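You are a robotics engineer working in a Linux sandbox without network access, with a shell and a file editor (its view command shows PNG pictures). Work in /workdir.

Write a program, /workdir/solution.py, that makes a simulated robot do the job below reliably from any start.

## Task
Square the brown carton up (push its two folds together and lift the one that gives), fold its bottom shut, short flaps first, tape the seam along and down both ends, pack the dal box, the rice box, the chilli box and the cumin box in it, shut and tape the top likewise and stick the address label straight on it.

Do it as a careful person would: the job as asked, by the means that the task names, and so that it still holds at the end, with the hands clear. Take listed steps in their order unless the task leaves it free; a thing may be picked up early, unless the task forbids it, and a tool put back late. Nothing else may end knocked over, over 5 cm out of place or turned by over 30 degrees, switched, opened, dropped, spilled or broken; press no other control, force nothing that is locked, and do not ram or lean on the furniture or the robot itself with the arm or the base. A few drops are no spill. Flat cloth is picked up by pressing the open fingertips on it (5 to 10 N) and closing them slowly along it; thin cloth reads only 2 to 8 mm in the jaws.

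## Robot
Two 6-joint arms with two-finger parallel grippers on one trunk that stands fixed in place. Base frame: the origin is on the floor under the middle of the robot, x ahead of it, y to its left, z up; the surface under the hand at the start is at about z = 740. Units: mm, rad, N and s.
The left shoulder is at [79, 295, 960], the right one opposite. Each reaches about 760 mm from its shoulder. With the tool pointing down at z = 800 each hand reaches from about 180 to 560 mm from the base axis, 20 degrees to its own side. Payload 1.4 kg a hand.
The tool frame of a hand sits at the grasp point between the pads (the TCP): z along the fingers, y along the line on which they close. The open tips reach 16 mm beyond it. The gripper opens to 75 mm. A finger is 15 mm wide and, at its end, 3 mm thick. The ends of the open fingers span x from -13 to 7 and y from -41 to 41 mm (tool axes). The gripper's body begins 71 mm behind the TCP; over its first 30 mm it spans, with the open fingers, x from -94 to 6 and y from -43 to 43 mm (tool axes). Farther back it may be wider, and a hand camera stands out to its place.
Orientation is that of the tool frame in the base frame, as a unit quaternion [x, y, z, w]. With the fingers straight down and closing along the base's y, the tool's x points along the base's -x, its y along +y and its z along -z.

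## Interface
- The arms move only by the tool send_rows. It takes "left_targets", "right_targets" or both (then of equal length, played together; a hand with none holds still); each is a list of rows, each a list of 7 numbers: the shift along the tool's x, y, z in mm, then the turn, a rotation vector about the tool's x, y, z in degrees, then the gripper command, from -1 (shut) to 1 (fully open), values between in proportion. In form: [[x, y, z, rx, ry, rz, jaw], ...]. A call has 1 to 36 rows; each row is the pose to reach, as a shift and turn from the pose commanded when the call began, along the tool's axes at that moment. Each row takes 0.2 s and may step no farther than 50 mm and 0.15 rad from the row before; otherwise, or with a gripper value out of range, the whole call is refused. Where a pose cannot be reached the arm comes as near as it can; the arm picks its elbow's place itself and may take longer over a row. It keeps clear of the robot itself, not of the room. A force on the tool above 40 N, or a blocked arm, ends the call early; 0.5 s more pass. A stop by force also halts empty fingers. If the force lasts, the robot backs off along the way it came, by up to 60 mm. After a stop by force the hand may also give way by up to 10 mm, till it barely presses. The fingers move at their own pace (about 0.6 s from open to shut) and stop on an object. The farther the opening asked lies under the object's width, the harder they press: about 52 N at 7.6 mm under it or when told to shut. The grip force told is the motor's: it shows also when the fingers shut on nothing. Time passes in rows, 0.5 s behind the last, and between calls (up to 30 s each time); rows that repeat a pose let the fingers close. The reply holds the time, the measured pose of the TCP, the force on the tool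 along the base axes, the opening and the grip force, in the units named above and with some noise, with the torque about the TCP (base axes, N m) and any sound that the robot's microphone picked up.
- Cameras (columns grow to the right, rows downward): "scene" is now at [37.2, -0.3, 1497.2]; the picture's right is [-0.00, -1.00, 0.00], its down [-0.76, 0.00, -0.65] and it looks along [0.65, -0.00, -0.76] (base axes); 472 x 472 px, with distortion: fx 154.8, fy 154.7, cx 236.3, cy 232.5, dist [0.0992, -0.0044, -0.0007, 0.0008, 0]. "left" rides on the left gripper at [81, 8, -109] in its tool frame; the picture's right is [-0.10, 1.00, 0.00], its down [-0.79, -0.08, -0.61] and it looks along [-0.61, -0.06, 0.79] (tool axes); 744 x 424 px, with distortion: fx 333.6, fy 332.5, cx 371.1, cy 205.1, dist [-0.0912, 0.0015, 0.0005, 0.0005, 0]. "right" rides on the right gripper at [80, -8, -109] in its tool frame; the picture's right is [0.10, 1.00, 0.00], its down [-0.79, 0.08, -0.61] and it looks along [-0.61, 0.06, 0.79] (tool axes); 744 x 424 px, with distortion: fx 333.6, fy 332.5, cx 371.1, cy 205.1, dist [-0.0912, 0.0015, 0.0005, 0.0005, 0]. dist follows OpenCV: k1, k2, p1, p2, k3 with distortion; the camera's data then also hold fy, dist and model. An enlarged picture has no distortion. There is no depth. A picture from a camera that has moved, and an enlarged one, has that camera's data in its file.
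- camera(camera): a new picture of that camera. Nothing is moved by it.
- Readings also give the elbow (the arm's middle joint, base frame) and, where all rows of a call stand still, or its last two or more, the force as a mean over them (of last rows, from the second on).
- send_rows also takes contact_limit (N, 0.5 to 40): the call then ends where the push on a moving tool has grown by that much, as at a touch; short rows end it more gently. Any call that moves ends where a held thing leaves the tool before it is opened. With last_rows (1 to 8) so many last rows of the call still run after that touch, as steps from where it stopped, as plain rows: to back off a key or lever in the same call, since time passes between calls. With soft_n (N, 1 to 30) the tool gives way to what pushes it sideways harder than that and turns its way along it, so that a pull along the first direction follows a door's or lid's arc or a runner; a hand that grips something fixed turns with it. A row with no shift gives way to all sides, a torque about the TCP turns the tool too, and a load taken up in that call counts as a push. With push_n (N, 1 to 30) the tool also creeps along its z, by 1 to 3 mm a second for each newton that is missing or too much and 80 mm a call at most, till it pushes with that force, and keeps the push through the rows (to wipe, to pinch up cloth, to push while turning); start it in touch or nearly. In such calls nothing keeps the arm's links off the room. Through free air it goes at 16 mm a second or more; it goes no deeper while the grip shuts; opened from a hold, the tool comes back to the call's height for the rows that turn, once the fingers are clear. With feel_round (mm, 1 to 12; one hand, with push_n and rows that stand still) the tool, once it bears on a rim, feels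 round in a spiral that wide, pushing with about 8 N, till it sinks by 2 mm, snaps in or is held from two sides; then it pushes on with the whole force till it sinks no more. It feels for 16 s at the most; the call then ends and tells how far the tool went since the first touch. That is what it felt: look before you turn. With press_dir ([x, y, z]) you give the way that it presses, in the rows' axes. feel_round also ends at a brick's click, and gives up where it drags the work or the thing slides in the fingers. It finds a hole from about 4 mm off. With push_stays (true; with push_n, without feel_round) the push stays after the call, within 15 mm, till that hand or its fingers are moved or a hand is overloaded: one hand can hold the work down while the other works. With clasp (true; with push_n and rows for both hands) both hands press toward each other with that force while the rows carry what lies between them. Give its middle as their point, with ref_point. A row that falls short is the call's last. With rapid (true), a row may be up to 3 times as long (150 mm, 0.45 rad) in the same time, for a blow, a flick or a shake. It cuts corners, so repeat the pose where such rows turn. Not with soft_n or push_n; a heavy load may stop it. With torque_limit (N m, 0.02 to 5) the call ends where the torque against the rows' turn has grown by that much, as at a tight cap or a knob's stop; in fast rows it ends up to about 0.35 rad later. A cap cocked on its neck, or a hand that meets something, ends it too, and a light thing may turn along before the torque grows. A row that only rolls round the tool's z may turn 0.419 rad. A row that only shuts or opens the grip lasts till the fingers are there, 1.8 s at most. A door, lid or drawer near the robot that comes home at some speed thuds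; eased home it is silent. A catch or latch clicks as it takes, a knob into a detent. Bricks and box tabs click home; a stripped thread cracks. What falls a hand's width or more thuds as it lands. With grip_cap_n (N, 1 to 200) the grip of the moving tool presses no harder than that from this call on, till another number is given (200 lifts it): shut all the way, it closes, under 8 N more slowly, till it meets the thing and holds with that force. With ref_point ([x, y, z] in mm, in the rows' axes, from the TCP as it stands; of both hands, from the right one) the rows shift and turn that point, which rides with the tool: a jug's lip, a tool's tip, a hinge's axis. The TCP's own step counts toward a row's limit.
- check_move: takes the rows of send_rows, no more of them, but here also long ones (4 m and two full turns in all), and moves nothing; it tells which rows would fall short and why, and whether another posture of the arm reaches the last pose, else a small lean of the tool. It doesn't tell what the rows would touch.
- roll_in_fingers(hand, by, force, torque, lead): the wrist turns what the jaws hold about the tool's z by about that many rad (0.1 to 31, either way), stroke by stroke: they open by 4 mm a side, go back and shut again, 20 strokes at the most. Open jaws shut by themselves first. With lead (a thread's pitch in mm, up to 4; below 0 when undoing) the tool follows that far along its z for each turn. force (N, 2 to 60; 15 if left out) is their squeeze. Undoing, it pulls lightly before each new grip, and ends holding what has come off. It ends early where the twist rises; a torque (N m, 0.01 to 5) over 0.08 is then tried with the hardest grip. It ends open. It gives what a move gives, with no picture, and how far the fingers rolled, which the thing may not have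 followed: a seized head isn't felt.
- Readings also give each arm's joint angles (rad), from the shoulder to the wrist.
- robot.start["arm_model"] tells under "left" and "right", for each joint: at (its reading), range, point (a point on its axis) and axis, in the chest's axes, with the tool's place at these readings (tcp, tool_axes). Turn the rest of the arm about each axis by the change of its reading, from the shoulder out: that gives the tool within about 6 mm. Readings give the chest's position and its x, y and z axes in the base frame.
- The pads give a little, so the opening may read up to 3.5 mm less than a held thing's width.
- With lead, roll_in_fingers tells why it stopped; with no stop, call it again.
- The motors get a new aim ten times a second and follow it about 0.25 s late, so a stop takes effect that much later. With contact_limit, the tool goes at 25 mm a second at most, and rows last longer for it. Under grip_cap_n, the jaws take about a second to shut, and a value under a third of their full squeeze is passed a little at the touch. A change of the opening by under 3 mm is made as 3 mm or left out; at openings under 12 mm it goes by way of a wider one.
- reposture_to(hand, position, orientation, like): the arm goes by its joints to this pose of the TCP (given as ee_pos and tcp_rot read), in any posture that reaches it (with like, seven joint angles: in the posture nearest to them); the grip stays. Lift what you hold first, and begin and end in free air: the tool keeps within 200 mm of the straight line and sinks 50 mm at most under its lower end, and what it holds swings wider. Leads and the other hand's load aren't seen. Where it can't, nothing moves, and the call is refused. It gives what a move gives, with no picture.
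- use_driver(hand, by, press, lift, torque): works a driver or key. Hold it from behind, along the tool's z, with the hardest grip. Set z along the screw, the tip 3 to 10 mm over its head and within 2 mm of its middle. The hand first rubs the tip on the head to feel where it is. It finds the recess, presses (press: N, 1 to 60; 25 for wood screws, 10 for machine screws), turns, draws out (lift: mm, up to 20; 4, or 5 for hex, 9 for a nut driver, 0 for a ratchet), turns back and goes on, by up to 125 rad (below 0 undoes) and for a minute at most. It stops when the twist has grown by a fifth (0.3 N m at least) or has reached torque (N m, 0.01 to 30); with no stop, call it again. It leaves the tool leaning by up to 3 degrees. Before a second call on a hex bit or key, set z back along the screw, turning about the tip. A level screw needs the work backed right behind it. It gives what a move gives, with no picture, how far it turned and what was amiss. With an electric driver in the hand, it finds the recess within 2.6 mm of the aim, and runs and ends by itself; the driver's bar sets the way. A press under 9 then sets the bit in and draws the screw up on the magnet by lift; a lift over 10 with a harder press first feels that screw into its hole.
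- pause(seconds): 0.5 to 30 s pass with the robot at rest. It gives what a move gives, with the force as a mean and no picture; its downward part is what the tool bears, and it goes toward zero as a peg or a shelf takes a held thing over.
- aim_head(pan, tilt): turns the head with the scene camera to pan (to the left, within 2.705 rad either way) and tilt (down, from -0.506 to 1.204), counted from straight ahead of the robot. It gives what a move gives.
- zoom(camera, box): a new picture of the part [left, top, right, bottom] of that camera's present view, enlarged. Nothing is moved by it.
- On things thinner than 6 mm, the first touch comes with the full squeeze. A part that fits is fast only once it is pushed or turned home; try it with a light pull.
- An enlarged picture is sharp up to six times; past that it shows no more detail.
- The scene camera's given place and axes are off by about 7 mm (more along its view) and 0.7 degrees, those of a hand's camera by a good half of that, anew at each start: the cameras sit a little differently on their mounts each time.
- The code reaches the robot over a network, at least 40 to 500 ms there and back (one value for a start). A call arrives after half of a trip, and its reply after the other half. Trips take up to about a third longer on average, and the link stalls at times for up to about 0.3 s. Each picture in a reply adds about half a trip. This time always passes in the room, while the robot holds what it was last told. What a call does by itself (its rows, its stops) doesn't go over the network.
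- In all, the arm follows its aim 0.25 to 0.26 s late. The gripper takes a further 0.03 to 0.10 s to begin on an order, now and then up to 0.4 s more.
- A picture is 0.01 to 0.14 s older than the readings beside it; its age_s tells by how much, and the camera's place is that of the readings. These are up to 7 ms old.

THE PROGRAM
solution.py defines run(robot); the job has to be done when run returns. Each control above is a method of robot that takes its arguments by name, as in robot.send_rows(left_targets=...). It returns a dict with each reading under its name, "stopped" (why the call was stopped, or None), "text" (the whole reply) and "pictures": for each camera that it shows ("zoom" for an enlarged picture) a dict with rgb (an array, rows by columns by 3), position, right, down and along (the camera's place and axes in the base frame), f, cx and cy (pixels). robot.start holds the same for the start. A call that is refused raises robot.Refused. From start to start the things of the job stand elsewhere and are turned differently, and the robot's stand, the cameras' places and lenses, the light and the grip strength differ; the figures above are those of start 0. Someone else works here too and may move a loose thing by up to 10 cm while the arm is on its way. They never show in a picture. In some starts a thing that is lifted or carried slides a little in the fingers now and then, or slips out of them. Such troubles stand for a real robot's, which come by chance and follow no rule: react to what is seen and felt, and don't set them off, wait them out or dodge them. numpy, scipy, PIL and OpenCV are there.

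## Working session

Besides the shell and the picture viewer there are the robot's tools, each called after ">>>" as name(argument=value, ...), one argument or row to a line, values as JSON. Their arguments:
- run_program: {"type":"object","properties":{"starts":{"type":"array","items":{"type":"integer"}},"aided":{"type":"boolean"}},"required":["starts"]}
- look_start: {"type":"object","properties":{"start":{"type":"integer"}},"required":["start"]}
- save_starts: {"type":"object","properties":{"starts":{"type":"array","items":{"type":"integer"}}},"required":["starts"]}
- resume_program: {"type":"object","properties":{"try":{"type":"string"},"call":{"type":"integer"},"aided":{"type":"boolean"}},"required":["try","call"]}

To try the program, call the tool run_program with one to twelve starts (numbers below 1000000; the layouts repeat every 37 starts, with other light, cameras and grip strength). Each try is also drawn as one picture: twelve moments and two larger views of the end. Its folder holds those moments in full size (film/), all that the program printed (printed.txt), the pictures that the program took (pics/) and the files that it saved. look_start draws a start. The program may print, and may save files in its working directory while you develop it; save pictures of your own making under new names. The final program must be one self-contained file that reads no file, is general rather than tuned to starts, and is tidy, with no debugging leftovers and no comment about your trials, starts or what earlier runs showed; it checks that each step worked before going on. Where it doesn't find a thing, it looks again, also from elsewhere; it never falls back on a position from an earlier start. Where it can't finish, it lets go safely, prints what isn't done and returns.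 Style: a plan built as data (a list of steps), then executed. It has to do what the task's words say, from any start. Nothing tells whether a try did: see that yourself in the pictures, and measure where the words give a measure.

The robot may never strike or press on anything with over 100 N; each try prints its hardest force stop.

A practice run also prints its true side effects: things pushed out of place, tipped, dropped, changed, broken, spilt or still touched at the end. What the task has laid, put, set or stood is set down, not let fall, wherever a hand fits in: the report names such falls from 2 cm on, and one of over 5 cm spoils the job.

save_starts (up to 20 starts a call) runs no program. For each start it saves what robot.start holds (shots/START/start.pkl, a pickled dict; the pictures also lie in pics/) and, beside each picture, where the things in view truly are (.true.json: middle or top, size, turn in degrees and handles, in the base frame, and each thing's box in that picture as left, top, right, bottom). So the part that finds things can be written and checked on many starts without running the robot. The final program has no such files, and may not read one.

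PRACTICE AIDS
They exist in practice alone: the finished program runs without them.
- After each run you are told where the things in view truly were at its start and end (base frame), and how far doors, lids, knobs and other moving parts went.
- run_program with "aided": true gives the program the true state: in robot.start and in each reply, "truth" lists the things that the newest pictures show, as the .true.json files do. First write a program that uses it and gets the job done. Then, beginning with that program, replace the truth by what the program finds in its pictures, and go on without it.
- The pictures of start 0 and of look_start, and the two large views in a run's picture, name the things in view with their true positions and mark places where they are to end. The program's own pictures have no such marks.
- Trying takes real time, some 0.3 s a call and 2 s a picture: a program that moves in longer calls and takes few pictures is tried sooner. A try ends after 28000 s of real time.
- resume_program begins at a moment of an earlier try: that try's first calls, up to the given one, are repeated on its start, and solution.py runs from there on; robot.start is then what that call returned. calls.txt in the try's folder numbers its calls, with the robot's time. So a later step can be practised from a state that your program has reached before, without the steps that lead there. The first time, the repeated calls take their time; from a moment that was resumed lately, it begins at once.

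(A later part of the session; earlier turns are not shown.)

```bash
cd /workdir; cat src/e_job.py
```

```text
# ---------------------------------------------------------------- the steps

TAPE_DOWN = {'bottom': 48, 'top': 80}  # at the top, the strip on an end meets the one from the bottom


class Roller:
    """Leads the roller of the held gun to places (s, t, z) of the carton, whatever the soft arm lags or misreads."""

    def __init__(self, rig, c, face):
        self.rig, self.c, self.face = rig, c, face
        self.lag, self.error = np.zeros(3), -ROLLER_SAG * Z

    def at(self, where, push=np.zeros(3)):
        return rolling(self.c, self.face, *(where + self.lag - self.error), push @ [self.c.e, self.c.f, Z])

    def fly(self, *stops):
        self.rig.move(*map(self.at, stops), step=30, hold=1)

    def roll(self, *where, along=0, across=0, down=0):
        """Goes there, pushing one way. Returns by how much it has missed the place."""
        push = np.array([along, across, -down])
        self.lag = self.lag * (push == 0)
        for attempt in range(3):
            self.rig.move(self.at(where, push), step=7, hold=1)
            p, R = self.rig.pose('right')
            roller = p + R @ ROLLER[self.face]
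            miss = np.array([*self.c.local(roller), roller[2]]) + self.error - where
            if np.abs(miss[push == 0]).max() < 4.5 or attempt == 2:
                return miss
            self.lag = self.lag - np.clip(miss, -15, 15) * (push == 0)

    def feel(self, axis, *where, **push):
        """Touches a face of the carton, which shows where the roller truly is along that axis."""
        for attempt in range(3):
            miss = self.roll(*where, **push)[axis]
            self.error[axis] -= np.clip(miss, -30, 30)
            if abs(miss) < 7:
                break


class Job:
    def __init__(self, robot):
        self.rig = Rig(robot)
        self.eyes = Eyes(self.rig)
        self.boxes = {}
        self.carton = self.joints = self.spot = self.flat_spot = self.bridge = None
        self.gun = self.gun_home = self.gun_park = self.label = None
        self.loads, self.pressed = {}, False  # how to set down what a hand carries; whether the left one keeps the flaps shut

    def look(self, shape):
        found = self.eyes.carton(self.carton, shape)
        self.carton, self.joints = found.place, found.joints
        return self.carton

    def free_hand(self, hand):
        rig = self.rig
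        self.loads.pop(hand, None)
        rig.jaws(hand, 70)
        p, R = rig.pose(hand)
        rig.move({hand: eased(hand, p + max(30, (990 if self.carton.distance(Place(*p)) < 150 else 900) - p[2]) * Z, R)})
        rig.rest(hand)

    def back_off(self):
        """Sets down what the hands carry and takes them out of the way."""
        rig = self.rig
        self.bridge, self.pressed = None, False
        for hand in ('right', 'left'):
            p, R = rig.pose(hand)
            if hand in self.loads and rig.gap(hand) > 10:
                rig.move({hand: eased(hand, p + max(80, 1020 - p[2]) * Z, R)}, step=20)
                self.loads[hand]()
            elif self.carton and np.linalg.norm(p - REST[hand].p) > 30:
                rig.move({hand: eased(hand, p - 35 * R[:, 2] + 25 * Z, R)}, step=15)
                self.free_hand(hand)

    # -- making room

    def survey(self):
        rig, eyes = self.rig, self.eyes
        rig.move({h: eased(h, rig.pose(h)[0] + 40 * Z, rig.pose(h)[1]) for h in HANDS})
        rig.rest()
        eyes.calibrate()
        self.look('lying')
        self.gun = self.gun_home = eyes.gun(None)
        self.label = eyes.label(None)
        self.boxes = {name: eyes.box(name, None)[0] for name in BOXES}
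        self.choose_spots()

    def choose_spots(self):
        """Where the carton is squared up and worked on, and where the gun lies meanwhile."""
        edges, fixed = self.eyes.edges, self.eyes.fixed
        spots = [Place(60 + r * cos(a), r * sin(a), 87 + a) for a in range(-10, 21, 2) for r in range(340, 431, 10)]
        self.spot = spot = min(spots, key=lambda c: (
            5 * edges.lack(c, POINT, 125) + 5 * fixed.lack(c, POINT, 195) + edges.lack(c.moved(440), POINT, 20) / 2
            + 2 * abs(c.yaw - 94) + abs(np.hypot(c.x - 60, c.y) - 390) / 2))
        flats = [spot.moved(25 + s, t, turn) for s in range(-40, 101, 20) for t in range(-40, 41, 10) for turn in (-15, -10, -5, 0)]
        gun = Room(covered(self.gun, GUN_SHAPE))
        self.flat_spot = flat = min(flats, key=lambda c: (
            5 * edges.lack(c, patch(-300, 130, 0, 0), 90) + 5 * fixed.lack(c, FLAT_SHAPE, 25) + gun.lack(c, PRISING_ZONE, 10) / 2
            + c.distance(spot.moved(25)) / 2 + abs(c.yaw - spot.yaw)))
        work = Room(covered(spot, WORK_ZONE))
        parks = [Place(x, y, bearing([x - 60, y + 300]) + a)
                 for x in range(300, 521, 20) for y in range(-600, -299, 20) for a in (-100, -90, -80, -72, 72, 80, 90, 100)]
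        self.gun_park = min(parks, key=lambda g: (
            5 * edges.lack(g, GUN_SHAPE, 5) + 5 * fixed.lack(g, GUN_SHAPE, 25) + work.lack(g, GUN_SHAPE, 0)
            + abs(np.hypot(g.x - 60, g.y + 300) - 360) / 3))

    def clear_boxes(self):
        sweep = [covered(self.carton.toward(self.flat_spot, k), FLAT_SHAPE) for k in (0, 0.5, 1)]
        zone = Room(np.any(sweep + [covered(self.spot, WORK_ZONE), covered(self.flat_spot, PRISING_ZONE)], 0))
        for name in sorted(BOXES, key=lambda n: zone.lack(self.boxes[n], POINT, 500)):
            for attempt in range(4):
                if not zone.lack(self.boxes[name], box_shape(name), 0):
                    break
                try:
                    self.move_box(name, self.free_place(name, zone))
                    break
                except Slipped:
                    self.lost(name)
                    self.find_box(name)

    def free_place(self, name, zone):
        shape = box_shape(name)
        others = Room(np.any([self.eyes.edges.free < 0] + [covered(p, box_shape(n)) for n, p in self.boxes.items() if n != name], 0))
        places = [Place(x, y, yaw) for x in range(240, 741, 20) for y in range(100, 681, 20) for yaw in (0, 45, 90, 135)]
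        cost = lambda p: (9 * self.eyes.fixed.lack(p, shape, 40) + 9 * others.lack(p, shape, 28) + 9 * zone.lack(p, shape, 12)
                          + max(0, abs(np.hypot(p.x - 60, p.y - 300) - 370) - 100) / 2
                          + 4 * max(0, np.hypot(p.x - 60, p.y - 300) - 590) + p.distance(self.boxes[name]) / 20)
        handy = lambda p, grips: min(awkward(p, Box(name, *BOXES[name]), grip) for grip in grips)
        return min(sorted(places, key=cost)[:120], key=lambda p: cost(p) + 3 * handy(p, CARRYING_GRIPS) + min(handy(p, packing_grips(name)), 40))

    # -- the boxes

    def topple(self, hand, start, end):
        """Pushes a thing that has landed on end over, with a fingertip."""
        self.rig.swing(nudging(hand, start + 130 * Z), nudging(hand, start + 40 * Z))
        self.rig.move(nudging(hand, start), nudging(hand, end), step=9, hold=2)
        self.rig.move(nudging(hand, end + 130 * Z))
        self.rig.rest(hand)

    def lost(self, name):
        self.eyes.fallen.add(name)
        self.free_hand('left')

    def find_box(self, name):
        for attempt in range(3):
            at, box = self.eyes.box(name, self.boxes[name])
            self.boxes[name] = at
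            if box.height < box.length:
                return at, box
            way = np.sign(self.eyes.edges.lack(at.moved(-90), POINT, 200) - self.eyes.edges.lack(at.moved(90), POINT, 200) + 0.1)
            self.topple('left', at.at(-65 * way, 0, TABLE + box.height - 12), at.at(35 * way, 0, TABLE + box.height - 12))
        raise Trouble('could not lay the %s box down' % name)

    def take_box(self, name, grips, handicap):
        """Takes the box by the handiest of the grips. Returns the box as it lies and that grip."""
        rig = self.rig
        for attempt in range(5):
            at, box = self.find_box(name)
            grip = min(grips, key=lambda g: awkward(at, box, g) + handicap(box, g))
            rig.swing(on_box(at, box, grip, 130, 75), on_box(at, box, grip, 15, back=45), hold=3)
            seen, near = self.eyes.box_below(name, at)
            if seen and seen.distance(at) < 35 and abs(seen.yaw - at.yaw) < 20 and near.height < near.length:
                self.boxes[name] = seen
                rig.move(on_box(seen, near, grip, back=45), on_box(seen, near, grip), step=15, hold=2)
                rig.jaws('left', 0, hold=5, grip_cap_n=SQUEEZE[name])
                if BOXES[name][1] - 8 < rig.gap('left') < 70:
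                    self.loads['left'] = lambda: self.set_box(near, grip, seen)
                    return near, grip
                rig.jaws('left', 75)
                rig.move(on_box(seen, near, grip, back=45))
            rig.move(on_box(at, box, grip, 130))
            rig.rest('left')
        raise Trouble('could not take the %s box' % name)

    def set_box(self, box, grip, to):
        rig = self.rig
        rig.swing(on_box(to, box, grip, 100), on_box(to, box, grip, 25))
        rig.move(on_box(to, box, grip), step=10, hold=1)
        rig.jaws('left', 75)
        del self.loads['left']
        rig.move(on_box(to, box, grip, back=45), on_box(to, box, grip, 130))
        self.boxes[box.name] = to
        rig.rest('left')

    def move_box(self, name, to):
        way = lambda box, grip: min((awkward(p, box, grip), p) for p in (to, to.moved(turn=180)))
        box, grip = self.take_box(name, CARRYING_GRIPS, lambda box, grip: way(box, grip)[0])
        self.rig.move(on_box(self.boxes[name], box, grip, 100), step=25)
        self.set_box(box, grip, way(box, grip)[1])

    def pack(self, name):
        """Brings the box where it can be gripped for its slot, puts it in and sees that it is there."""
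        grips, moves = packing_grips(name), 0
        for attempt in range(7):
            c = self.centre('open', FACE['top'] - 35)
            at, box = self.find_box(name)
            try:
                if moves < 2 and min(awkward(at, box, g) for g in grips) > 14:
                    self.move_box(name, self.free_place(name, Room(covered(c, patch(-240, 240, -190, 190)))))
                    moves += 1
                    continue
                packed = self.put_in(*self.take_box(name, grips, lambda box, grip: 0))
            except Slipped:
                self.lost(name)
                packed = self.eyes.packed(name, c)
            self.rig.rest('left')
            if packed:
                del self.boxes[name]
                return
        raise Trouble('the %s box is not in the carton' % name)

    def put_in(self, box, grip):
        """The hand is wider than the box, so it goes down between the flaps before it goes aside to the box's row.

        Tells whether the box went in; if it meets something at every place tried, it is set back on the table."""
        rig, at = self.rig, self.boxes[box.name]
        rig.move(*[on_box(at, box, grip, lift) for lift in (60, 160, 255)], step=25)
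        c, width = self.look('open'), rig.gap('left')
        over = lambda *how: over_slot(c, box, *how)
        rig.swing(over(250, 0.3, 0.65), over(200, 0.3, 0.65), hold=1)
        rig.move(over(160, 0.3, 0.65), over(110, 0.6, 0.95), step=15)
        for across, along in ((0.68, 1), (0.4, 0.9), (1, 1), (0.68, 1.15)):
            rig.move(over(95, across, along), over(42, across, along), step=12, hold=2)
            grep(self, 'half')
            if rig.pose('left')[0][2] < rig.aim['left'].p[2] + 13:
                break
            rig.move(over(95, across, along), step=15)
        else:
            rig.move(over(160, 0.3, 0.65), over(250, 0.3, 0.65), step=20)
            rig.swing(on_box(at, box, grip, 255))
            self.set_box(box, grip, at)
            return False
        rig.move(over(25), over(0), step=8, hold=2)
        grep(self, 'in')
        rig.jaws('left', min(75, width + 11))
        del self.loads['left']
        rig.move(over(40), over(70), over(130, 0.5, 0.75), over(200, 0.3, 0.65), step=20)
        return True

    # -- the gun

    def find_gun(self):
        """A gun that has landed on its edge is pushed over, so that its hub comes up. One that has landed far off is drawn in."""
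        for attempt in range(6):
            self.gun = gun = self.eyes.gun(self.gun)
            if self.eyes.gun_edge:
                self.topple('right', *(gun.at(110, t * self.eyes.gun_edge, 828) for t in (-62, 35)))
            elif gun.distance(Place(*arm_base('right'))) > 555:
                self.draw_in(gun.at(105, -15 * self.eyes.gun_face, 797))
            else:
                return gun
        raise Trouble('could not lay the tape gun flat and within reach')

    def draw_in(self, hub):
        rig, way = self.rig, 150 * unit(self.gun_park.at(z=hub[2]) - hub)
        rig.swing(pressing('right', hub + 110 * Z), pressing('right', hub + 25 * Z))
        rig.move(pressing('right', hub), pressing('right', hub, 12), step=8, hold=1)
        rig.move(*[pressing('right', hub + k * way, 12) for k in (0.3, 0.6, 1)], step=12, hold=2)
        rig.move(pressing('right', hub + way), pressing('right', hub + way + 110 * Z), step=20)
        rig.rest('right')

    def take_gun(self, taping):
        rig, eyes = self.rig, self.eyes
        over = lambda lift, *how, **more: on_gun(self.gun, taping, lift + eyes.gun_rise, *how, **more)
        for attempt in range(3):
            rig.swing(over(170, gap=70), over(120), hold=3)
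            self.gun = eyes.gun_below(self.gun, 12) or self.gun
            rig.move(over(70), step=25, hold=3)
            seen = eyes.gun_below(self.gun, 4)
            if seen:
                self.gun = seen
                rig.move(over(45), over(0), step=15, hold=2)
                rig.jaws('right', 0, grip_cap_n=200)
                if 15 < rig.gap('right') < 32:
                    self.loads['right'] = lambda: self.lay_gun(self.gun_park, taping)
                    rig.move(over(40, True), step=15)
                    return
                rig.jaws('right', 70)
            rig.move(over(130))
            rig.rest('right')
            self.find_gun()
        raise Trouble('could not take the tape gun')

    def lay_gun(self, place, taping):
        rig = self.rig
        try:
            rig.swing(on_gun(place, taping, 100, True), on_gun(place, taping, 30, True))
            rig.move(on_gun(place, taping, 0, True), on_gun(place, taping), step=10, hold=1)
        except Slipped:
            pass
        self.gun = place
        self.free_hand('right')

    def bring_gun(self, place):
        """Has the gun lie at the place, by way of its parking place if one grip can't do it."""
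        for attempt in range(5):
            gun = self.find_gun()
            if gun.distance(place) < 25 and abs(wrap(gun.yaw - place.yaw)) < 8:
                return
            taping, to = max(((taping, to) for to in (place, self.gun_park) for taping in (False, True)),
                             key=lambda way: min(margin(on_gun(gun, way[0])), margin(on_gun(way[1], way[0])), 2))
< truncated lines 305-489 >
...ing(on(z + 30, 0, 70), on(z, 0, 25))
            fold(0, 40)
            grep(self, 'span %.0f' % np.linalg.norm(rig.tip('left') - rig.tip('right')))
            if np.linalg.norm(rig.tip('left') - rig.tip('right')) < 215:
                break
            rig.move(on(z, 0, 25), on(z + 30, 0, 70), step=20)
            self.spread_long(z, 20 + 8 * attempt)
        else:
            raise Trouble('the short flaps did not fold')
        fold(45, most)
        rig.pause(12)
        grep(self, 'short')
        if side == 'bottom':
            off(*HANDS)
            rig.rest()
        else:
            off('right')
            self.lay_bridge(z)
            off('left')

    def lay_bridge(self, z):
        """The right hand takes its short flap down again and slides on, over the one that the left hand holds."""
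        rig, c = self.rig, self.carton
        rig.swing(bridging(c, z, 80, back=230), bridging(c, z, 80, back=110), bridging(c, z, 75, back=65))
        rig.move(bridging(c, z, 14, 2.5, 65), bridging(c, z, 20, 2.5), step=8, hold=2)
        grep(self, 'slid')
        self.bridge = c = c.moved(np.clip(BRIDGE_TIP - c.local(rig.tip('right'))[0], 0, 15))
        rig.move(bridging(c, z, 20, 2.5), bridging(c, z, -5, 8), bridging(c, z, -8, 22), step=8, hold=1)
        grep(self, 'bridge', True)

    def fold_over_bridge(self, z):
        """Folds the near long flap till it keeps the short ones down, and draws the bridge out. Tells whether the flap gave way."""
        rig, c = self.rig, self.carton
        near = lambda *how, s=0: on_near_flap(c.moved(40 + s), z, *how)
        push = lambda angle: np.interp(angle, [0, 12], [0, 9])

        def fold(first, last):
            rig.move(*[{**near(a, 70, push(a)), **bridging(self.bridge, z, -8, 22, brace=push(a) / 3)}
                       for a in range(first, last + 1, 5)], step=12, hold=2)
            grep(self, 'near %d' % last)
            return c.local(rig.tip('left'))[1]

        rig.swing(near(0, 125, 0, 50, s=40), near(0, 64, 0, 12))
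        if fold(0, 10) + 16 > fold(15, 45):
            rig.move(near(0, 64, 0, 12), near(0, 125, 0, 50, s=40), step=20)
            rig.move(*[bridging(self.bridge, z, lift, 0, back) for lift, back in ((5, 0), (20, 65), (75, 90), (80, 230))], step=15)
            rig.rest()
            return False
        fold(50, 55)
        rig.move(*[{**near(53, 70, 6), **bridging(self.bridge, z, lift, force, back)} for lift, force, back in
                   ((-4, 8, 0), (4, 5, 55), (8, 3, 105), (15, 0, 145), (80, 0, 230))], step=12)
        grep(self, 'drawn')
        return True

    def fold_long(self, side):
        """Creases the near long flap, while the right hand backs the carton up, and then shuts both."""
        rig, z = self.rig, FACE[side]
        if side == 'top':
            for attempt in range(3):
                if not self.bridge:
                    self.fold_short(side)
                if self.fold_over_bridge(z):
                    break
                self.bridge = None
            else:
                raise Trouble('the short flaps bar the long one')
        else:
            c = self.look('bottom ajar')
            rig.swing(on_near_flap(c.moved(80), z, 0, 125, off=50), on_near_flap(c, z, 0, 64, off=12))
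        c = self.reach_behind(z)
        rig.move(*[{**on_near_flap(c, z, a, *crease(a)), **on_far_flap(c, z, 0, 43, backing(a))}
                   for a in range(55 * (side == 'top'), 96, 5)], step=12, hold=15)
        grep(self, 'long')
        rig.move(*[on_near_flap(c, z, a, lever, off=off) for a, lever, off in ((80, 56, 5), (45, 56, 12), (0, 20, 20))], step=20)
        self.shut_long(z)

    def reach_behind(self, z):
        """The right fingers go behind the far long flap."""
        far = lambda s, lever, off: on_far_flap(self.carton.moved(s), z, 0, lever, off=off)
        self.rig.swing(far(-160, 85, 25), far(-120, 45, 25))
        self.rig.move(far(-60, 45, 24), far(-10, 45, 22), far(0, 45, 8), step=25, hold=1)
        return self.carton

    def shut_long(self, z):
        """The right hand folds the far long flap, while the left backs the carton up and then holds both flaps down."""
        rig, c = self.rig, self.carton
        rig.move(on_near_flap(c, z, 0, -16, off=15), step=20)
        rig.move(*[{**on_near_flap(c, z, 0, -16, backing(a)), **on_far_flap(c, z, a, *crease(a))} for a in range(0, 96, 5)], step=12, hold=15)
        grep(self, 'far')
        rig.move(on_near_flap(c, z, 0, -10, off=25), on_near_flap(c.moved(60), z, 0, 80, off=50))
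        self.press_flaps(z, 1)
        rig.move(on_far_flap(c, z, 90, 56, off=10), on_far_flap(c.moved(-120), z, 80, 56, off=50))
        rig.rest('right')
        grep(self, 'shut', True)

    def press_flaps(self, z, ajar):
        """The left fingers come down on both long flaps and stay there. A near flap that is ajar would push them aside."""
        rig, c = self.rig, self.carton
        down = ((50, 0, -12, 0), (40, 3, -9, 2.5), (20, 5, 0, 2.5), (0, 8, 4, 1), (0, 14, 0, 0), (0, 22, 0, 0))
        for attempt in range(3):
            rig.swing(holding(c, z + 120, 0, s=110, t=-12 * ajar), holding(c, z + 72, 0, t=-12 * ajar))
            rig.move(*[holding(c, z + lift, force, t=t * ajar, away=away * ajar) for lift, force, t, away in down], step=8, hold=1)
            grep(self, 'held')
            miss = self.carton.local(rig.tip('left'))[1]
            if abs(miss) < 20 and -14 < rig.tip('left')[2] - z < 24:
                self.pressed = True
                return
            rig.move(holding(c, z, 0, t=miss), holding(c, z + 72, 0, t=miss), step=12)
            c = c.moved(t=-miss / 3)
        raise Trouble('the long flaps are not down')

    # -- taping

    def hold_down(self, side, loose=False):
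        """Has the carton on its spot with the left hand on its long flaps, which are loose till the first tape is on."""
        rig, z = self.rig, FACE[side]
        c = self.centre(side, z - 35)
        if loose:
            rig.swing(on_near_flap(c.moved(80), z, 0, 125, off=50), on_near_flap(c, z, 0, 20, off=25))
            self.reach_behind(z)
            self.shut_long(z)
        else:
            self.press_flaps(z, 0)

    def let_go(self, side):
        if self.pressed:
            self.rig.move(holding(self.carton, FACE[side] + 10, 0), holding(self.carton, FACE[side] + 80, 0, s=130), step=20)
            self.rig.rest('left')
        self.pressed = False

    def tape(self, side, up_to):
        """Tapes the right end and the seam from there up to that point, which the left hand holds down till it is seen."""
        self.look(side)
        for attempt in range(5):
            if not self.pressed or self.carton.distance(self.spot) > 45 or abs(self.carton.yaw - self.spot.yaw) > 10:
                self.let_go(side)
                self.hold_down(side, up_to == 0)
            self.park_gun()
            try:
                self.take_gun(True)
                self.roll_tape(side)
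                self.lay_gun(self.gun_park, True)
            except Slipped:
                self.free_hand('right')
            bare = self.eyes.bare_seam(self.look(side), side)
            grep(self, 'bare %s' % bare[[0, -1]] if np.any(bare < up_to) else 'taped')
            if not np.any(bare < up_to) and self.eyes.taped_end(self.carton, side) >= TAPE_DOWN[side]:
                self.let_go(side)
                self.park_gun()
                return
        raise Trouble('the tape did not stick')

    def check_seam(self, side):
        """Looks at the whole seam with the hands away, and tapes again where it is bare."""
        for attempt in range(3):
            bare = self.eyes.bare_seam(self.look(side), side)
            grep(self, 'seam %s' % bare)
            if len(bare) < 2:
                return
            if bare[0] > 0:
                self.turn_round(side)
            self.hold_down(side)
            self.tape(side, 0)
        raise Trouble('the seam is not taped all along')

    def roll_tape(self, side):
        """Feels where the roller is, and rolls it the way that it pays the tape out, which depends on how the gun lay."""
        rig, top = self.rig, FACE[side]
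        gun = Roller(rig, self.look(side), self.eyes.gun_face)
        end, near, crest = -END - ROLLER_RADIUS, -HALF - ROLLER_SIDE, top + ROLLER_RADIUS
        hold = lambda *force: rig.move(holding(gun.c, top, *force))
        rig.move({**on_gun(self.gun, True, 190, True), **holding(gun.c, top, 22)}, step=30)
        rig.swing(gun.at((-230, 0, top + 70)))
        gun.fly((-45, 0, top + 70), (-45, 0, crest + 15))
        gun.feel(2, -45, 0, crest, down=2.5)
        grep(self, 'touch')
        gun.fly((-45, 0, top + 45), (-25, near - 40, top + 45))
        gun.fly((-25, near - 35, top - 30))
        gun.roll(-25, near - 20, top - 30)
        gun.error[1] -= np.clip(gun.roll(-25, near, top - 30, across=2.5)[1], -25, 25)
        grep(self, 'side')
        gun.fly((-25, near - 25, top - 28), (-25, near - 25, top + 50), (-80, -30, top + 50), (end - 35, 0, top + 45))
        gun.fly((end - 30, 0, top - 30))
        hold(22, 2)
        gun.feel(0, end, 0, top - 30, along=4.5)
        grep(self, 'feel')

        def along_wall(first, last):
            """The tape is heard as it comes off the roll; if it isn't, the roller runs beside the seam."""
            for aside in (13, -26, 13):
                rig.heard = ''
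                gun.roll(end, 0, first, along=7)
                grep(self, 'wall')
                gun.roll(end, 0, last, along=7)
                grep(self, 'wall')
                if 'rip' in rig.heard:
                    break
                gun.error[1] += aside
                gun.fly((end - 20, 0, last), (end - 20, 0, first))

        def land(s):
            """Sets the roller on the seam, and again farther in if it has gone down past the edge."""
            for attempt in range(3):
                gun.roll(s, 0, crest + 14)
                if gun.roll(s, 0, crest, down=3.5)[2] > -12:
                    break
                gun.fly((end - 15, 0, top - 10), (end - 15, 0, crest + 25))
                gun.error[0] -= 8
            gun.roll(s, 0, crest, down=7.5)
            grep(self, 'top')

        if gun.face > 0:
            along_wall(top - 58, top - 4)
            gun.roll(end - 3, 0, crest + 16)
            hold(16)
            land(-118)
            gun.roll(14, 0, crest, down=7.5)
            grep(self, 'mid')
            gun.fly((10, 0, top + 25), (0, 0, top + 110))
        else:
            gun.fly((end - 20, 0, top - 30), (end - 20, 0, top + 45), (14, 0, top + 45))
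            land(14)
            gun.roll(-118, 0, crest, down=7.5)
            grep(self, 'mid')
            gun.fly((-118, 0, top + 30), (end - 40, 0, top + 30))
            gun.roll(end - 30, 0, top - 12)
            along_wall(top - 8, top - 60)
            gun.fly((end - 15, 0, top - 55), (end - 90, 0, top - 20))
        gun.fly((-230, 0, top + 70))

    # -- the label

    def take_label(self, to):
        """Takes the label by its end and brings it over its place. Returns where the hand has to think that place is."""
        rig, top, aim = self.rig, FACE['top'], to
        self.label = label = self.eyes.label(self.label)
        rig.swing(on_label(label, -110, 880, 30), on_label(label, -85, 822), hold=1)
        rig.move(on_label(label, -35, 812), step=12, hold=1)
        rig.jaws('right', 0)
        rig.move(on_label(label, -50, 830), on_label(label, -70, 890), step=8)
        rig.move(on_label(label, -80, top + 110))
        rig.swing(on_label(aim, -27, top + 105, dip=32))
        for attempt in range(4):
            rig.move(on_label(aim, -27, top + 105, dip=32), on_label(aim, -27, top + 40, dip=32), step=10, hold=2)
            seen = self.eyes.held_label(to)
            grep(self, 'label %s' % (seen and np.r_[to.local(seen.at()), seen.yaw - to.yaw].round(1)))
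            if seen is None:
                return None
            aside, turn = to.local(seen.at())[1], seen.yaw - to.yaw
            if abs(aside) < 5 and abs(turn) < 2 or attempt == 3:
                return aim
            rig.move(on_label(aim, -27, top + 105, dip=32), step=15)
            aim = aim.moved(0, -np.clip(aside, -25, 25), -np.clip(turn, -12, 12))

    def stick_label(self):
        """Lays the label on the near flap, pins it with a fingertip while the fingers come off it, and presses it all over."""
        rig, top = self.rig, FACE['top']
        to = self.centre('top', top - 35).moved(t=-42)
        for attempt in range(3):
            try:
                aim = self.take_label(to)
                if aim:
                    break
            except Slipped:
                pass
            self.free_hand('right')
        else:
            raise Trouble('could not take the label')
        rig.move(on_label(aim, -27, top + 4, dip=32), step=8, hold=2)
        rig.swing(pressing('left', to.at(60, 0, top + 70)), pressing('left', to.at(25, 0, top + 15)))
        rig.move(pressing('left', to.at(25, 0, top), 5), step=8, hold=2)
        rig.jaws('right', 12)
        rig.move(on_label(aim, -70, top + 10, dip=32), step=8)
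        rig.move(on_label(aim, -130, top + 90, dip=32))
        rig.rest('right')
        for s in (40, 14, -14, -40):
            rig.move(*[pressing('left', to.at(s, t, top + z), force) for t in (-22, 22) for z, force in ((12, 0), (0, 6), (0, 6), (12, 0))], step=20)
        rig.move(pressing('left', to.at(60, 0, top + 70)))
        rig.rest('left')
        c = self.look('top')
        stuck = self.eyes.stuck_label(c)
        grep(self, 'stuck %s %s' % (stuck and c.local(stuck.at()).round(), stuck and round(stuck.yaw - c.yaw, 1)))
        if not stuck or abs(stuck.yaw - c.yaw) > 6:
            raise Trouble('the label does not lie straight on the top')


# ---------------------------------------------------------------- the plan

def shut(side):
    return [('fold the short flaps of the ' + side, Job.fold_short, side),
            ('fold the long flaps of the ' + side, Job.fold_long, side),
            ('tape one end and half the seam of the ' + side, Job.tape, side, 0),
            ('turn the carton round', Job.turn_round, side),
            ('hold the flaps of the %s down' % side, Job.hold_down, side),
            ('tape the other end and half of the ' + side, Job.tape, side, 20),
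            ('see that the seam of the %s is taped all along' % side, Job.check_seam, side)]


PLAN = [('find the things', Job.survey),
        ('make room', Job.clear_boxes),
        ('square the carton up', Job.square_up),
        ('lay the tape gun ready', Job.park_gun),
        ('stand the carton bottom up', Job.stand_up),
        *shut('bottom'),
        ('turn the carton over', Job.flip),
        *[('pack the %s box' % name, Job.pack, name) for name in BOXES],
        *shut('top'),
        ('stick the label on', Job.stick_label),
        ('put the tape gun back', Job.return_gun)]
```

```bash
cd /workdir; sed -n 303,492p src/e_job.py
```

```text
            taping, to = max(((taping, to) for to in (place, self.gun_park) for taping in (False, True)),
                             key=lambda way: min(margin(on_gun(gun, way[0])), margin(on_gun(way[1], way[0])), 2))
            try:
                self.take_gun(taping)
                self.rig.move(on_gun(self.gun, taping, 100, True), step=25)
            except Slipped:
                self.free_hand('right')
                continue
            self.lay_gun(to, taping)
        raise Trouble('could not put the tape gun in its place')

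    def park_gun(self):
        self.bring_gun(self.gun_park)

    def return_gun(self):
        self.bring_gun(self.gun_home)

    # -- squaring up

    def place_flat(self):
        """Drags the flat carton with a fingertip on each end."""
        rig, to = self.rig, self.flat_spot
        if Room(covered(self.find_gun(), GUN_SHAPE)).lack(to, PRISING_ZONE, 0):
            self.park_gun()
        on = lambda c, z, force=0: {**pressing('left', c.at(60, 0, z), force), **pressing('right', c.at(-230, 0, z), force)}
        for attempt in range(3):
            c = self.look('lying')
            if c.distance(to) < 18 and abs(c.yaw - to.yaw) < 4:
                return
            rig.swing(on(c, 880), on(c, 775))
            rig.move(on(c, 753), on(c, 753, 6), step=8, hold=1)
            rig.move(*[on(c.toward(to, k), 753, 6) for k in (0.25, 0.5, 0.75, 1)], step=12, hold=2)
            rig.move(on(to, 765), on(to, 880), step=25)
            self.carton = to
            rig.rest()

    def prise(self, higher, hardest):
        """Pushes the folds together and lifts the right one. Tells whether it gave."""
        rig, c = self.rig, self.carton
        level = lambda z: prising(c, 0, dict.fromkeys(HANDS, z), out=17)
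        span = lambda: np.linalg.norm(rig.tip('left') - rig.tip('right'))
        rig.swing(level(880), level(770))
        rig.move(level(736), step=12, hold=2)
        floor = {h: rig.tip(h)[2] for h in HANDS}
        floor['right'] += higher
        at = lambda angle: prising(c, angle, floor, np.interp(angle, [9, 15, 32, 42, 60, 90], [hardest, hardest - 3, 13, 6, 2, 1]))
        rig.move(prising(c, 2, floor, 0, 15), prising(c, 2, floor, 3), prising(c, 2, floor, 10), step=6, hold=1)
        flat = span()
        rig.move(*map(at, range(2, 33, 3)), step=12, hold=2)
        grep(self, 'p32 %.0f' % (flat - span()))
        if span() > flat - 9 and self.joints[0] < 12:
            rig.move(*map(at, range(29, 4, -6)), prising(c, 5, floor), prising(c, 5, floor, 0, 30), level(880), step=15)
            return False
        rig.move(*map(at, range(35, 102, 3)), hold=1)
        return True

    def overbend(self):
        """Takes the walls well past the upright, so that they spring back to it."""
        rig, c = self.rig, self.carton
        rig.move({'left': touch('left', c.at(170, 0, 770), leaning(c, -50))}, {'left': touch('left', c.at(260, 0, 900), leaning(c, -40))})
        rig.move(*[overbending(c, a, force=np.interp(a, [101, 120], [0, 4])) for a in range(104, 135, 3)], hold=10)
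        grep(self, 'bent')
        rig.move(*[overbending(c, a, 190) for a in range(135, 80, -5)], overbending(c, 80, 230))

    def square_up(self):
        for higher, hardest in ((0, 20), (-2, 24), (2, 24), (0, 28), (-4, 24), (4, 24)):
            self.look('lying')
            grep(self, 'raised %.0f' % self.joints[0])
            if self.joints[0] > 68:
                return
            self.place_flat()
            if self.prise(higher, hardest):
                self.overbend()
            self.rig.rest()
        raise Trouble('the folds did not give')

    # -- moving the carton

    def slide(self, z, line, to):
        """Takes the carton between two fingertips and slides it to another place. Standing on its flaps, it is lifted a little."""
        rig, c = self.rig, self.carton
        packed, lift, turn = len(BOXES) - len(self.boxes), 12 * (z > 860), to.yaw - c.yaw
        force, way = 4 + 1.1 * packed, to.at() - c.at()
        friction = dict(twist=0.6 * packed * np.clip(turn / 8, -1, 1), drag=0.55 * packed * way / max(np.linalg.norm(way), 25))
        on = lambda place, *how, **more: squeezing(place, line + place.yaw - c.yaw, *how, **more)
        tips = lambda: np.array([*(rig.tip('left') + rig.tip('right'))[:2] / 2, bearing(rig.tip('left') - rig.tip('right'))])
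        rig.move(on(c, z, 0, 25))
        rig.move(on(c, z), on(c, z, force), step=8, hold=1)
        wanted, aim = tips() + to - np.array(c), to
        rig.move(*[on(c.toward(to, k), z + lift, force, **friction) for k in np.linspace(0, 1, 3 + int(abs(turn) / 7))], step=15, hold=2)
        for attempt in range(3):
            lag = wrap(wanted - tips())
            grep(self, 'lag %s' % lag.round())
            if np.all(np.abs(lag) < [6, 6, 2]):
                break
            aim = Place(*(to + np.clip(aim + lag - to, -25, 25)))
            rig.move(on(aim, z + lift, force, **friction), step=10, hold=2)
        rig.move(on(to, z, force), on(to, z), on(to, z, 0, 25), step=10)
        self.carton = to
        return line + turn

    def centre(self, shape, z):
        """Brings the carton back to its spot if it has strayed. Drawing it nearer takes the firmer hold of the whole hands."""
        c, aim = self.look(shape), self.spot
        for attempt in range(3):
            along, across = self.spot.local(c.at())
            if across > 27 and shape != 'lying' and abs(along) < 50 and abs(c.yaw - self.spot.yaw) < 12:
                height, roll = (855, 8) if shape == 'bottom' else (814, 175)
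                self.roll_over(10, (height, height + 8, height), roll, roll)
            elif c.distance(self.spot) > 28 or abs(c.yaw - self.spot.yaw) > 6:
                self.rig.swing(squeezing(c, c.yaw, z + 70, out=70))
                line = self.slide(z, c.yaw, aim)
                self.rig.move(squeezing(aim, line, z + 70, out=70))
                self.rig.rest()
            else:
                break
            c = self.look(shape)
            aim = aim.moved(turn=np.clip(aim.yaw - c.yaw, -12, 12))
        return c

    def turn_round(self, side):
        rig, z = self.rig, FACE[side] - 35
        line = self.look(side).yaw
        rig.swing(squeezing(self.carton, line, z + 60, out=70))
        for yaw, normal in ((135, 0), (225, 90), (180 + self.spot.yaw, 180)):
            c = self.look(side)
            rig.move(*[squeezing(c, a, z, out=30) for a in np.linspace(line, c.yaw - normal, 10)])
            line = self.slide(z, c.yaw - normal, self.spot._replace(yaw=yaw))
        self.carton = self.spot
        rig.move(squeezing(self.carton, line, z + 60, out=70))
        rig.rest()

    def roll_over(self, force, heights, first, last, loose=False):
        """Takes the carton between both hands, rolls it about its long axis and sets it down on its spot."""
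        rig, c, spot = self.rig, self.carton, self.spot
        low, high, end = heights
        hold = lambda *how, **more: clasping(*how, loose=loose, **more)
        rig.swing(hold(c, low + 70, first, out=60))
        rig.move(hold(c, low, first, out=25))
        rig.move(hold(c, low, first), hold(c, low, first, force), step=8, hold=1)
        grep(self, 'clasped')
        rig.move(hold(spot, high, first, force), step=10, hold=1)
        rig.move(*[hold(spot, high, a, force) for a in range(first, last + 1, 5)], hold=1)
        grep(self, 'rolled')
        rig.move(hold(spot, end - 5, last, force, weight=0), step=8, hold=1)
        grep(self, 'down')
        rig.move(hold(spot, end, last), hold(spot, end, last, out=25), step=8)
        rig.move(hold(spot, end + 90, max(8, last - 25), out=70))
        self.carton = spot
        rig.rest()

    def stand_up(self):
        self.centre('lying', 829)
        self.roll_over(8, (829, 920, 877), 25, 115, loose=True)
        for attempt in range(3):
            c = self.look('stand')
            grep(self, 'shear %.0f' % self.joints[4])
            if abs(self.joints[4]) < 11 and c.distance(self.spot) < 25 and abs(c.yaw - self.spot.yaw) < 9:
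                return
            self.roll_over(8, (877, 890, 877), 115, 115, loose=True)

    def flip(self):
        self.centre('bottom', 855)
        self.roll_over(10, (855, 908, 814), 8, 188)

    # -- the flaps

    def spread_long(self, z, angle):
        """Bends the long flaps outward; they bar the way of the short ones if they lean in."""
        rig, c = self.rig, self.carton
        rig.swing(spreading(c, z + 100, -20, 110), spreading(c, z + 70, -20))
        rig.move(spreading(c, z, -20), step=15)
        rig.move(*[spreading(c, z, a, force=4) for a in (0, angle / 2, angle)], step=10, hold=10)
        grep(self, 'spread')
        rig.move(spreading(c, z, -10), spreading(c, z + 70, -20), spreading(c, z + 100, -20, 110), step=25)
        rig.rest()

    def fold_short(self, side):
        """At the bottom the flaps are overbent and stay. At the top the boxes are in the way of that, so a hand keeps them down."""
        rig, z = self.rig, FACE[side]
        most, t = (160, 0) if side == 'bottom' else (105, -20)
        on = lambda *how, **more: on_short_flaps(self.carton, *how, t=t, **more)
        fold = lambda first, last: rig.move(*[on(z, a, force=min(a / 5, 4)) for a in range(first, last + 1, 5)], step=15, hold=1)
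        off = lambda *hands: rig.move(*[on(z, a, 10, hands=hands) for a in range(most - 10, 39, -10)], on(z + 20, 20, 70, hands=hands), step=20)
        for attempt in range(4):
            self.look('stand') if side == 'bottom' else self.centre('open', z - 40)
            rig.swing(on(z + 30, 0, 70), on(z, 0, 25))
            fold(0, 40)
            grep(self, 'span %.0f' % np.linalg.norm(rig.tip('left') - rig.tip('right')))
            if np.linalg.norm(rig.tip('left') - rig.tip('right')) < 215:
```

```bash
cd /workdir; cat src/d_poses.py; cat src/z_run.py
```

```text
# ---------------------------------------------------------------- how the hands meet the things

ROLLER = {1: np.array([196.0, 33, -6]), -1: np.array([203.0, -33, -6])}  # in the tool's axes, by the gun's face
ROLLER_RADIUS, ROLLER_SIDE, ROLLER_SAG = 12, 29, 8
GUN_MIDDLE, GUN_WEIGHT = np.array([70.0, 0, -6]), 3.8


def eased(hand, p, R, point=(0, 0, 0), room=0):
    """Goal with the point of the tool at p, tilted outward as far as the wrist needs, also to draw back by room."""
    across = heading(bearing(p - arm_base(hand)) - 90)
    goals = [Goal(p - tilted @ point, tilted) for tilted in (rot(across, a) @ R for a in range(0, 70, 3))]
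    return next((g for g in goals if all(solve(hand, g.p - d * g.R[:, 2], g.R)[1] > 3 for d in {0, room})), goals[0])


def margin(goals):
    return min(solve(h, g.p, g.R)[1] for h, g in goals.items())


def on_gun(place, taping, lift=0, held=False, gap=None):
    """The right hand on the handle of the lying gun; for taping its camera faces the roller."""
    R = tool(-Z, place.e if taping else -place.e)
    p, R, _ = eased('right', place.at(0 if taping else -25, 0, 763 + lift), R)
    return {'right': loaded('right', p, R, [(held * GUN_WEIGHT * Z, place.at(GUN_MIDDLE[0], 0, p[2]))], gap)}


def rolling(c, face, s, t, z, force=(0, 0, 0)):
    """The gun with its roller at (s, t, z) of the carton: upright, or level if it lay with its plate up (face -1)."""
    R = tool(c.f, heading(c.yaw, 87 if face > 0 else 34) * [-face, -face, 1])
    at = c.at(s, t, z)
    p = at - R @ ROLLER[face]
    return {'right': loaded('right', p, R, [(GUN_WEIGHT * Z, p + R @ GUN_MIDDLE), (np.array(force), at)])}


def holding(c, z, down, back=0, s=55, t=0, away=0):
    """The left fingers flat on both long flaps."""
    R = tool(heading(c.yaw + 189, 20))
    tip = c.at(s, t, z + 2)
    return {'left': loaded('left', tip - R @ [7, 0, 16], R, [(away * c.f - down * Z - back * c.e, tip)], 70)}


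def squeezing(c, line, z, force=0, out=0, twist=0, drag=0):
    """Both fingertips on opposite walls, on the line through the middle with that bearing. Twist and drag are further forces."""
    along = np.abs(c.local(c.at() + heading(line)))
    radius = 1 / max(along / [END, HALF]) + out
    goals = {}
    for h, s in SIDE.items():
        tip = c.at(0, 0, z) + s * radius * heading(line)
        arm = bearing(tip - arm_base(h))
        aim = arm - s * np.clip(s * wrap(arm - line - 90 - 90 * s), np.interp(tip[0], [300, 380], [10, -50]), 50)
        goals[h] = touch(h, tip, tool(heading(aim, np.interp(z, [810, 890], [43, 30]))), s * (twist * heading(line + 90) - force * heading(line)) + drag, 0)
    return goals


def clasping(c, z, roll, force=0, out=0, weight=0.5, loose=False):
    """The carton on a spit: the shut left fingers as a pivot, the open right ones to drive it.

    The wrists need a slant. A loose carton would shear with a slant across the open fingers, so for it that turns downward."""
    goals = {}
    for h, s in SIDE.items():
        tip = c.at(s * (END + out), 0, z)
        for slant in np.arange(0.1, 0.6, 0.01):
            aside = slant * rot(c.e, np.interp(roll, [25, 115], [38, 96])) @ c.f if loose else slant * c.f - 0.08 * Z
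            axis = unit(aside - s * c.e)
            R = tool(axis, rot(c.e, roll) @ c.f) if loose else rot(axis, -s * roll) @ tool(axis, c.f)
            if solve(h, tip - R @ FINGERTIP, R)[1] > 7:
                break
        goals[h] = touch(h, tip, R, -s * force * c.e + weight * Z * (force > 0), 0 if s > 0 else 64 if loose else 50)
    return goals


def on_short_flaps(c, z, angle, off=0, force=0, hands=HANDS, t=0):
    """A fingertip on the outside of each short flap, which is folded by that angle."""
    goals = {}
    for h in hands:
        s = SIDE[h]
        up, outside = cos(angle) * Z - s * sin(angle) * c.e, sin(angle) * Z + s * cos(angle) * c.e
        R = tool(heading(c.yaw + 90 + 107 * s, np.interp(angle, [0, 60, 90, 150], [12, 15, 25, 65])))
        goals[h] = touch(h, c.at(118 * s, t, z) + 60 * up + (6 + off) * outside, R, -force * outside, 0)
    return goals


def spreading(c, z, angle, s=15, force=0):
    """A fingertip on the inside of each long flap, which leans out by that angle."""
    goals = {}
    for h, side in SIDE.items():
        tip = c.at(s * side, -side * (77 + 68 * sin(angle)), z + 68 * cos(angle))
        goals[h] = touch(h, tip, tool(heading(c.yaw - 90 - 50 * side, 56)), -side * force * c.f, 0)
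    return goals


def crease(angle):
    """How far from its fold a long flap is pushed at that angle, and how hard."""
    return np.interp(angle, [0, 40, 90], [64, 68, 61]), np.interp(angle, [0, 12, 65, 95], [0, 7.5, 7.5, 12])


def backing(angle):
    """The force that keeps the carton in place meanwhile."""
    return np.interp(angle, [0, 12, 40, 85], [0, 7.5, 7.5, 0])


def on_near_flap(c, z, angle, lever, force=0, off=0):
    """The left fingertips on the outside of the near long flap."""
    up, outside = cos(angle) * Z + sin(angle) * c.f, sin(angle) * Z - cos(angle) * c.f
    R = tool(heading(c.yaw + 225, np.interp(angle, [0, 90], [15, 45])))
    return {'left': touch('left', c.at(-28, -83, z) + lever * up + (8 + off) * outside, R, -force * outside, 0)}


def on_far_flap(c, z, angle, lever, force=0, off=0):
    """The flat of the right fingers behind the far long flap, slanting toward it as far as the wrist allows."""
    up, outside = cos(angle) * Z - sin(angle) * c.f, sin(angle) * Z + cos(angle) * c.f
    tip = c.at(-12, 83, z) + lever * up + (11 + off) * outside
    for slant in np.arange(0.22, -0.4, -0.02):
        R = tool(c.e - slant * outside + 0.15 * sin(angle) * c.f - 0.05 * Z, -outside)
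        if solve('right', tip - R @ FINGERTIP, R)[1] > 4 + force / 2:
            break
    return {'right': touch('right', tip, R, -force * outside, 0)}


BRIDGE_TIP = 74


def bridging(c, z, lift=0, force=0, back=0, brace=0):
    """The back edge of the right fingers, level, across both short flaps, with the wrist clear of the far long flap."""
    axis = heading(c.yaw - 4 - back / 20, 52 - lift / 10 - back / 13)
    R = rot(axis, -16) @ tool(axis, Z)
    p = c.at(BRIDGE_TIP - back, 33, z + lift + back / 10) - R @ [-6, 0, 16]
    return {'right': loaded('right', p, R, [(-force * Z - brace * c.f, c.at(20, 25, z))], 0)}


def prising(c, angle, floor, force=0, out=0):
    """A fingertip on each fold of the flat carton, the right one raised with its wall by that angle."""
    give = np.interp(angle, [15, 100], [0, 10])
    tips = {'left': c.at(121 - give + out, 0, floor['left'] + np.interp(angle, [40, 80], [0, 8])),
            'right': c.at(-120 - give - 170 * cos(angle) - out, 0, floor['right'] + 170 * sin(angle))}
    push = force * unit(tips['left'] - tips['right'])
    down = np.interp(angle, [30, 50], [3, 0]) * (force > 0)
    return {'left': touch('left', tips['left'], leaning(c, -np.interp(angle, [15, 80], [40, 50])), -push * [1, 1, 0] - down * Z, 0),
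            'right': touch('right', tips['right'], leaning(c, np.interp(angle, [2, 60], [35, 50])), push, 0)}


def leaning(c, angle):
    return tool(sin(angle) * c.e + cos(angle) * heading(c.yaw - 90, 75), -c.f)


def overbending(c, angle, radius=168, force=0):
    """The right fingertip on the raised fold, past the upright."""
    tip = c.at(-130 - radius * cos(angle), 0, TABLE + 4 + radius * sin(angle))
    return {'right': touch('right', tip, leaning(c, np.interp(angle, [101, 135], [50, 25])), -force * Z, 0)}


SQUEEZE = {'dal': 36, 'rice': 36, 'chilli': 14, 'cumin': 14}
Grip = namedtuple('Grip', 'turn shift lean')
SLOTS = {'dal': (62, 39, -20, 15), 'rice': (62, -39, -20, 15), 'chilli': (-73, 40, 26, -22), 'cumin': (-73, -40, 26, -22)}


CARRYING_GRIPS = [Grip(turn, 0, lean) for lean in (0, 12, 24) for turn in (0, 180)]


def packing_grips(name):
    return [Grip(turn, *SLOTS[name][2:]) for turn in (0, 180)]


def gripping(place, grip):
    along = heading(place.yaw + grip.turn)
    return tool(sin(grip.lean) * along - cos(grip.lean) * Z, along)


def on_box(place, box, grip, lift=0, gap=None, back=0):
    """The left fingers across a box, shifted and leaning along it, and drawn back along themselves."""
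    R, half = gripping(place, grip), box.height / 2
    middle = R.T @ (-grip.shift * heading(place.yaw + grip.turn) - (half - 13) * Z)
    p, R, _ = eased('left', place.at(z=TABLE + half + lift), R, middle, 45 * (lift < 20))
    return {'left': Goal(p - back * R[:, 2], R, gap)}


def over_slot(c, box, lift, across=1, along=1):
    """The left hand with a box over its place in the carton, or that part of the way there from the carton's middle."""
    s, t, shift, lean = SLOTS[box.name]
    return on_box(c.moved(s * along, t * across), box, Grip(0, shift, lean), lift + 8)


def peering(p):
    """The left hand's camera at p, with what lies under it in view beyond the fingers."""
    arm = bearing(p - arm_base('left'))
    R = tool(heading(arm, 60) + 0.35 * heading(arm + 90), heading(arm + 90) - 0.2 * heading(arm))
    return {'left': eased('left', p, R, (81, 8, -109))._replace(gap=75)}


def facing_end(c, z, back=0):
    """The right hand's camera at that height, with the carton's right end in view between the open fingers."""
    R = tool(heading(c.yaw - 10, 48 - back / 9))
    return {'right': Goal(c.at(-END, 0, z + back / 2) - (215 + back) * heading(c.yaw - 10) - R @ (80, -8, -109), R, 75)}


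def awkward(place, box, grip):
    """By how many degrees the left hand has to depart from that grip on the box, or more where it can't reach."""
    goals = on_box(place, box, grip)
    slant = np.degrees(np.arccos(0.9999 * goals['left'].R[:, 2] @ gripping(place, grip)[:, 2]))
    return slant + grip.lean / 10 + 5 * max(0, 3 - margin(goals)) + 5 * max(0, 3 - margin(on_box(place, box, grip, 130)))


def on_label(place, s, z, gap=None, dip=20):
    """The right fingers above and below the label's end, their tips at s along it."""
    return {'right': touch('right', place.at(s, 0, z), tool(heading(place.yaw, dip), -place.f), gap=gap)}


def nudging(hand, tip):
    """Shut fingers that point steeply down."""
    return {hand: eased(hand, tip, tool(-Z, heading(bearing(tip - arm_base(hand)))), FINGERTIP)._replace(gap=0)}


def pressing(hand, tip, force=0):
    """A shut fingertip from above."""
    R = eased(hand, tip, tool(heading(bearing(tip - arm_base(hand)), 55)), FINGERTIP).R
    return {hand: touch(hand, tip, R, -force * Z, 0)}


def work(job, step, arguments):
    """Does a step, and begins it again with free hands if it goes wrong. Tells whether it is done."""
    for attempt in range(3):
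        try:
            if attempt:
                job.back_off()
            step(job, *arguments)
            return True
        except (Trouble, job.rig.robot.Refused) as trouble:
            print('Trouble:', trouble)
    return False


def run(robot):
    job = Job(robot)
    for k, (what, step, *arguments) in enumerate(PLAN):
        if not work(job, step, arguments):
            work(job, Job.back_off, [])
            print('Not done:', '; '.join(left[0] for left in PLAN[k:]))
            return
    print('The carton is packed, taped and labelled.')
```

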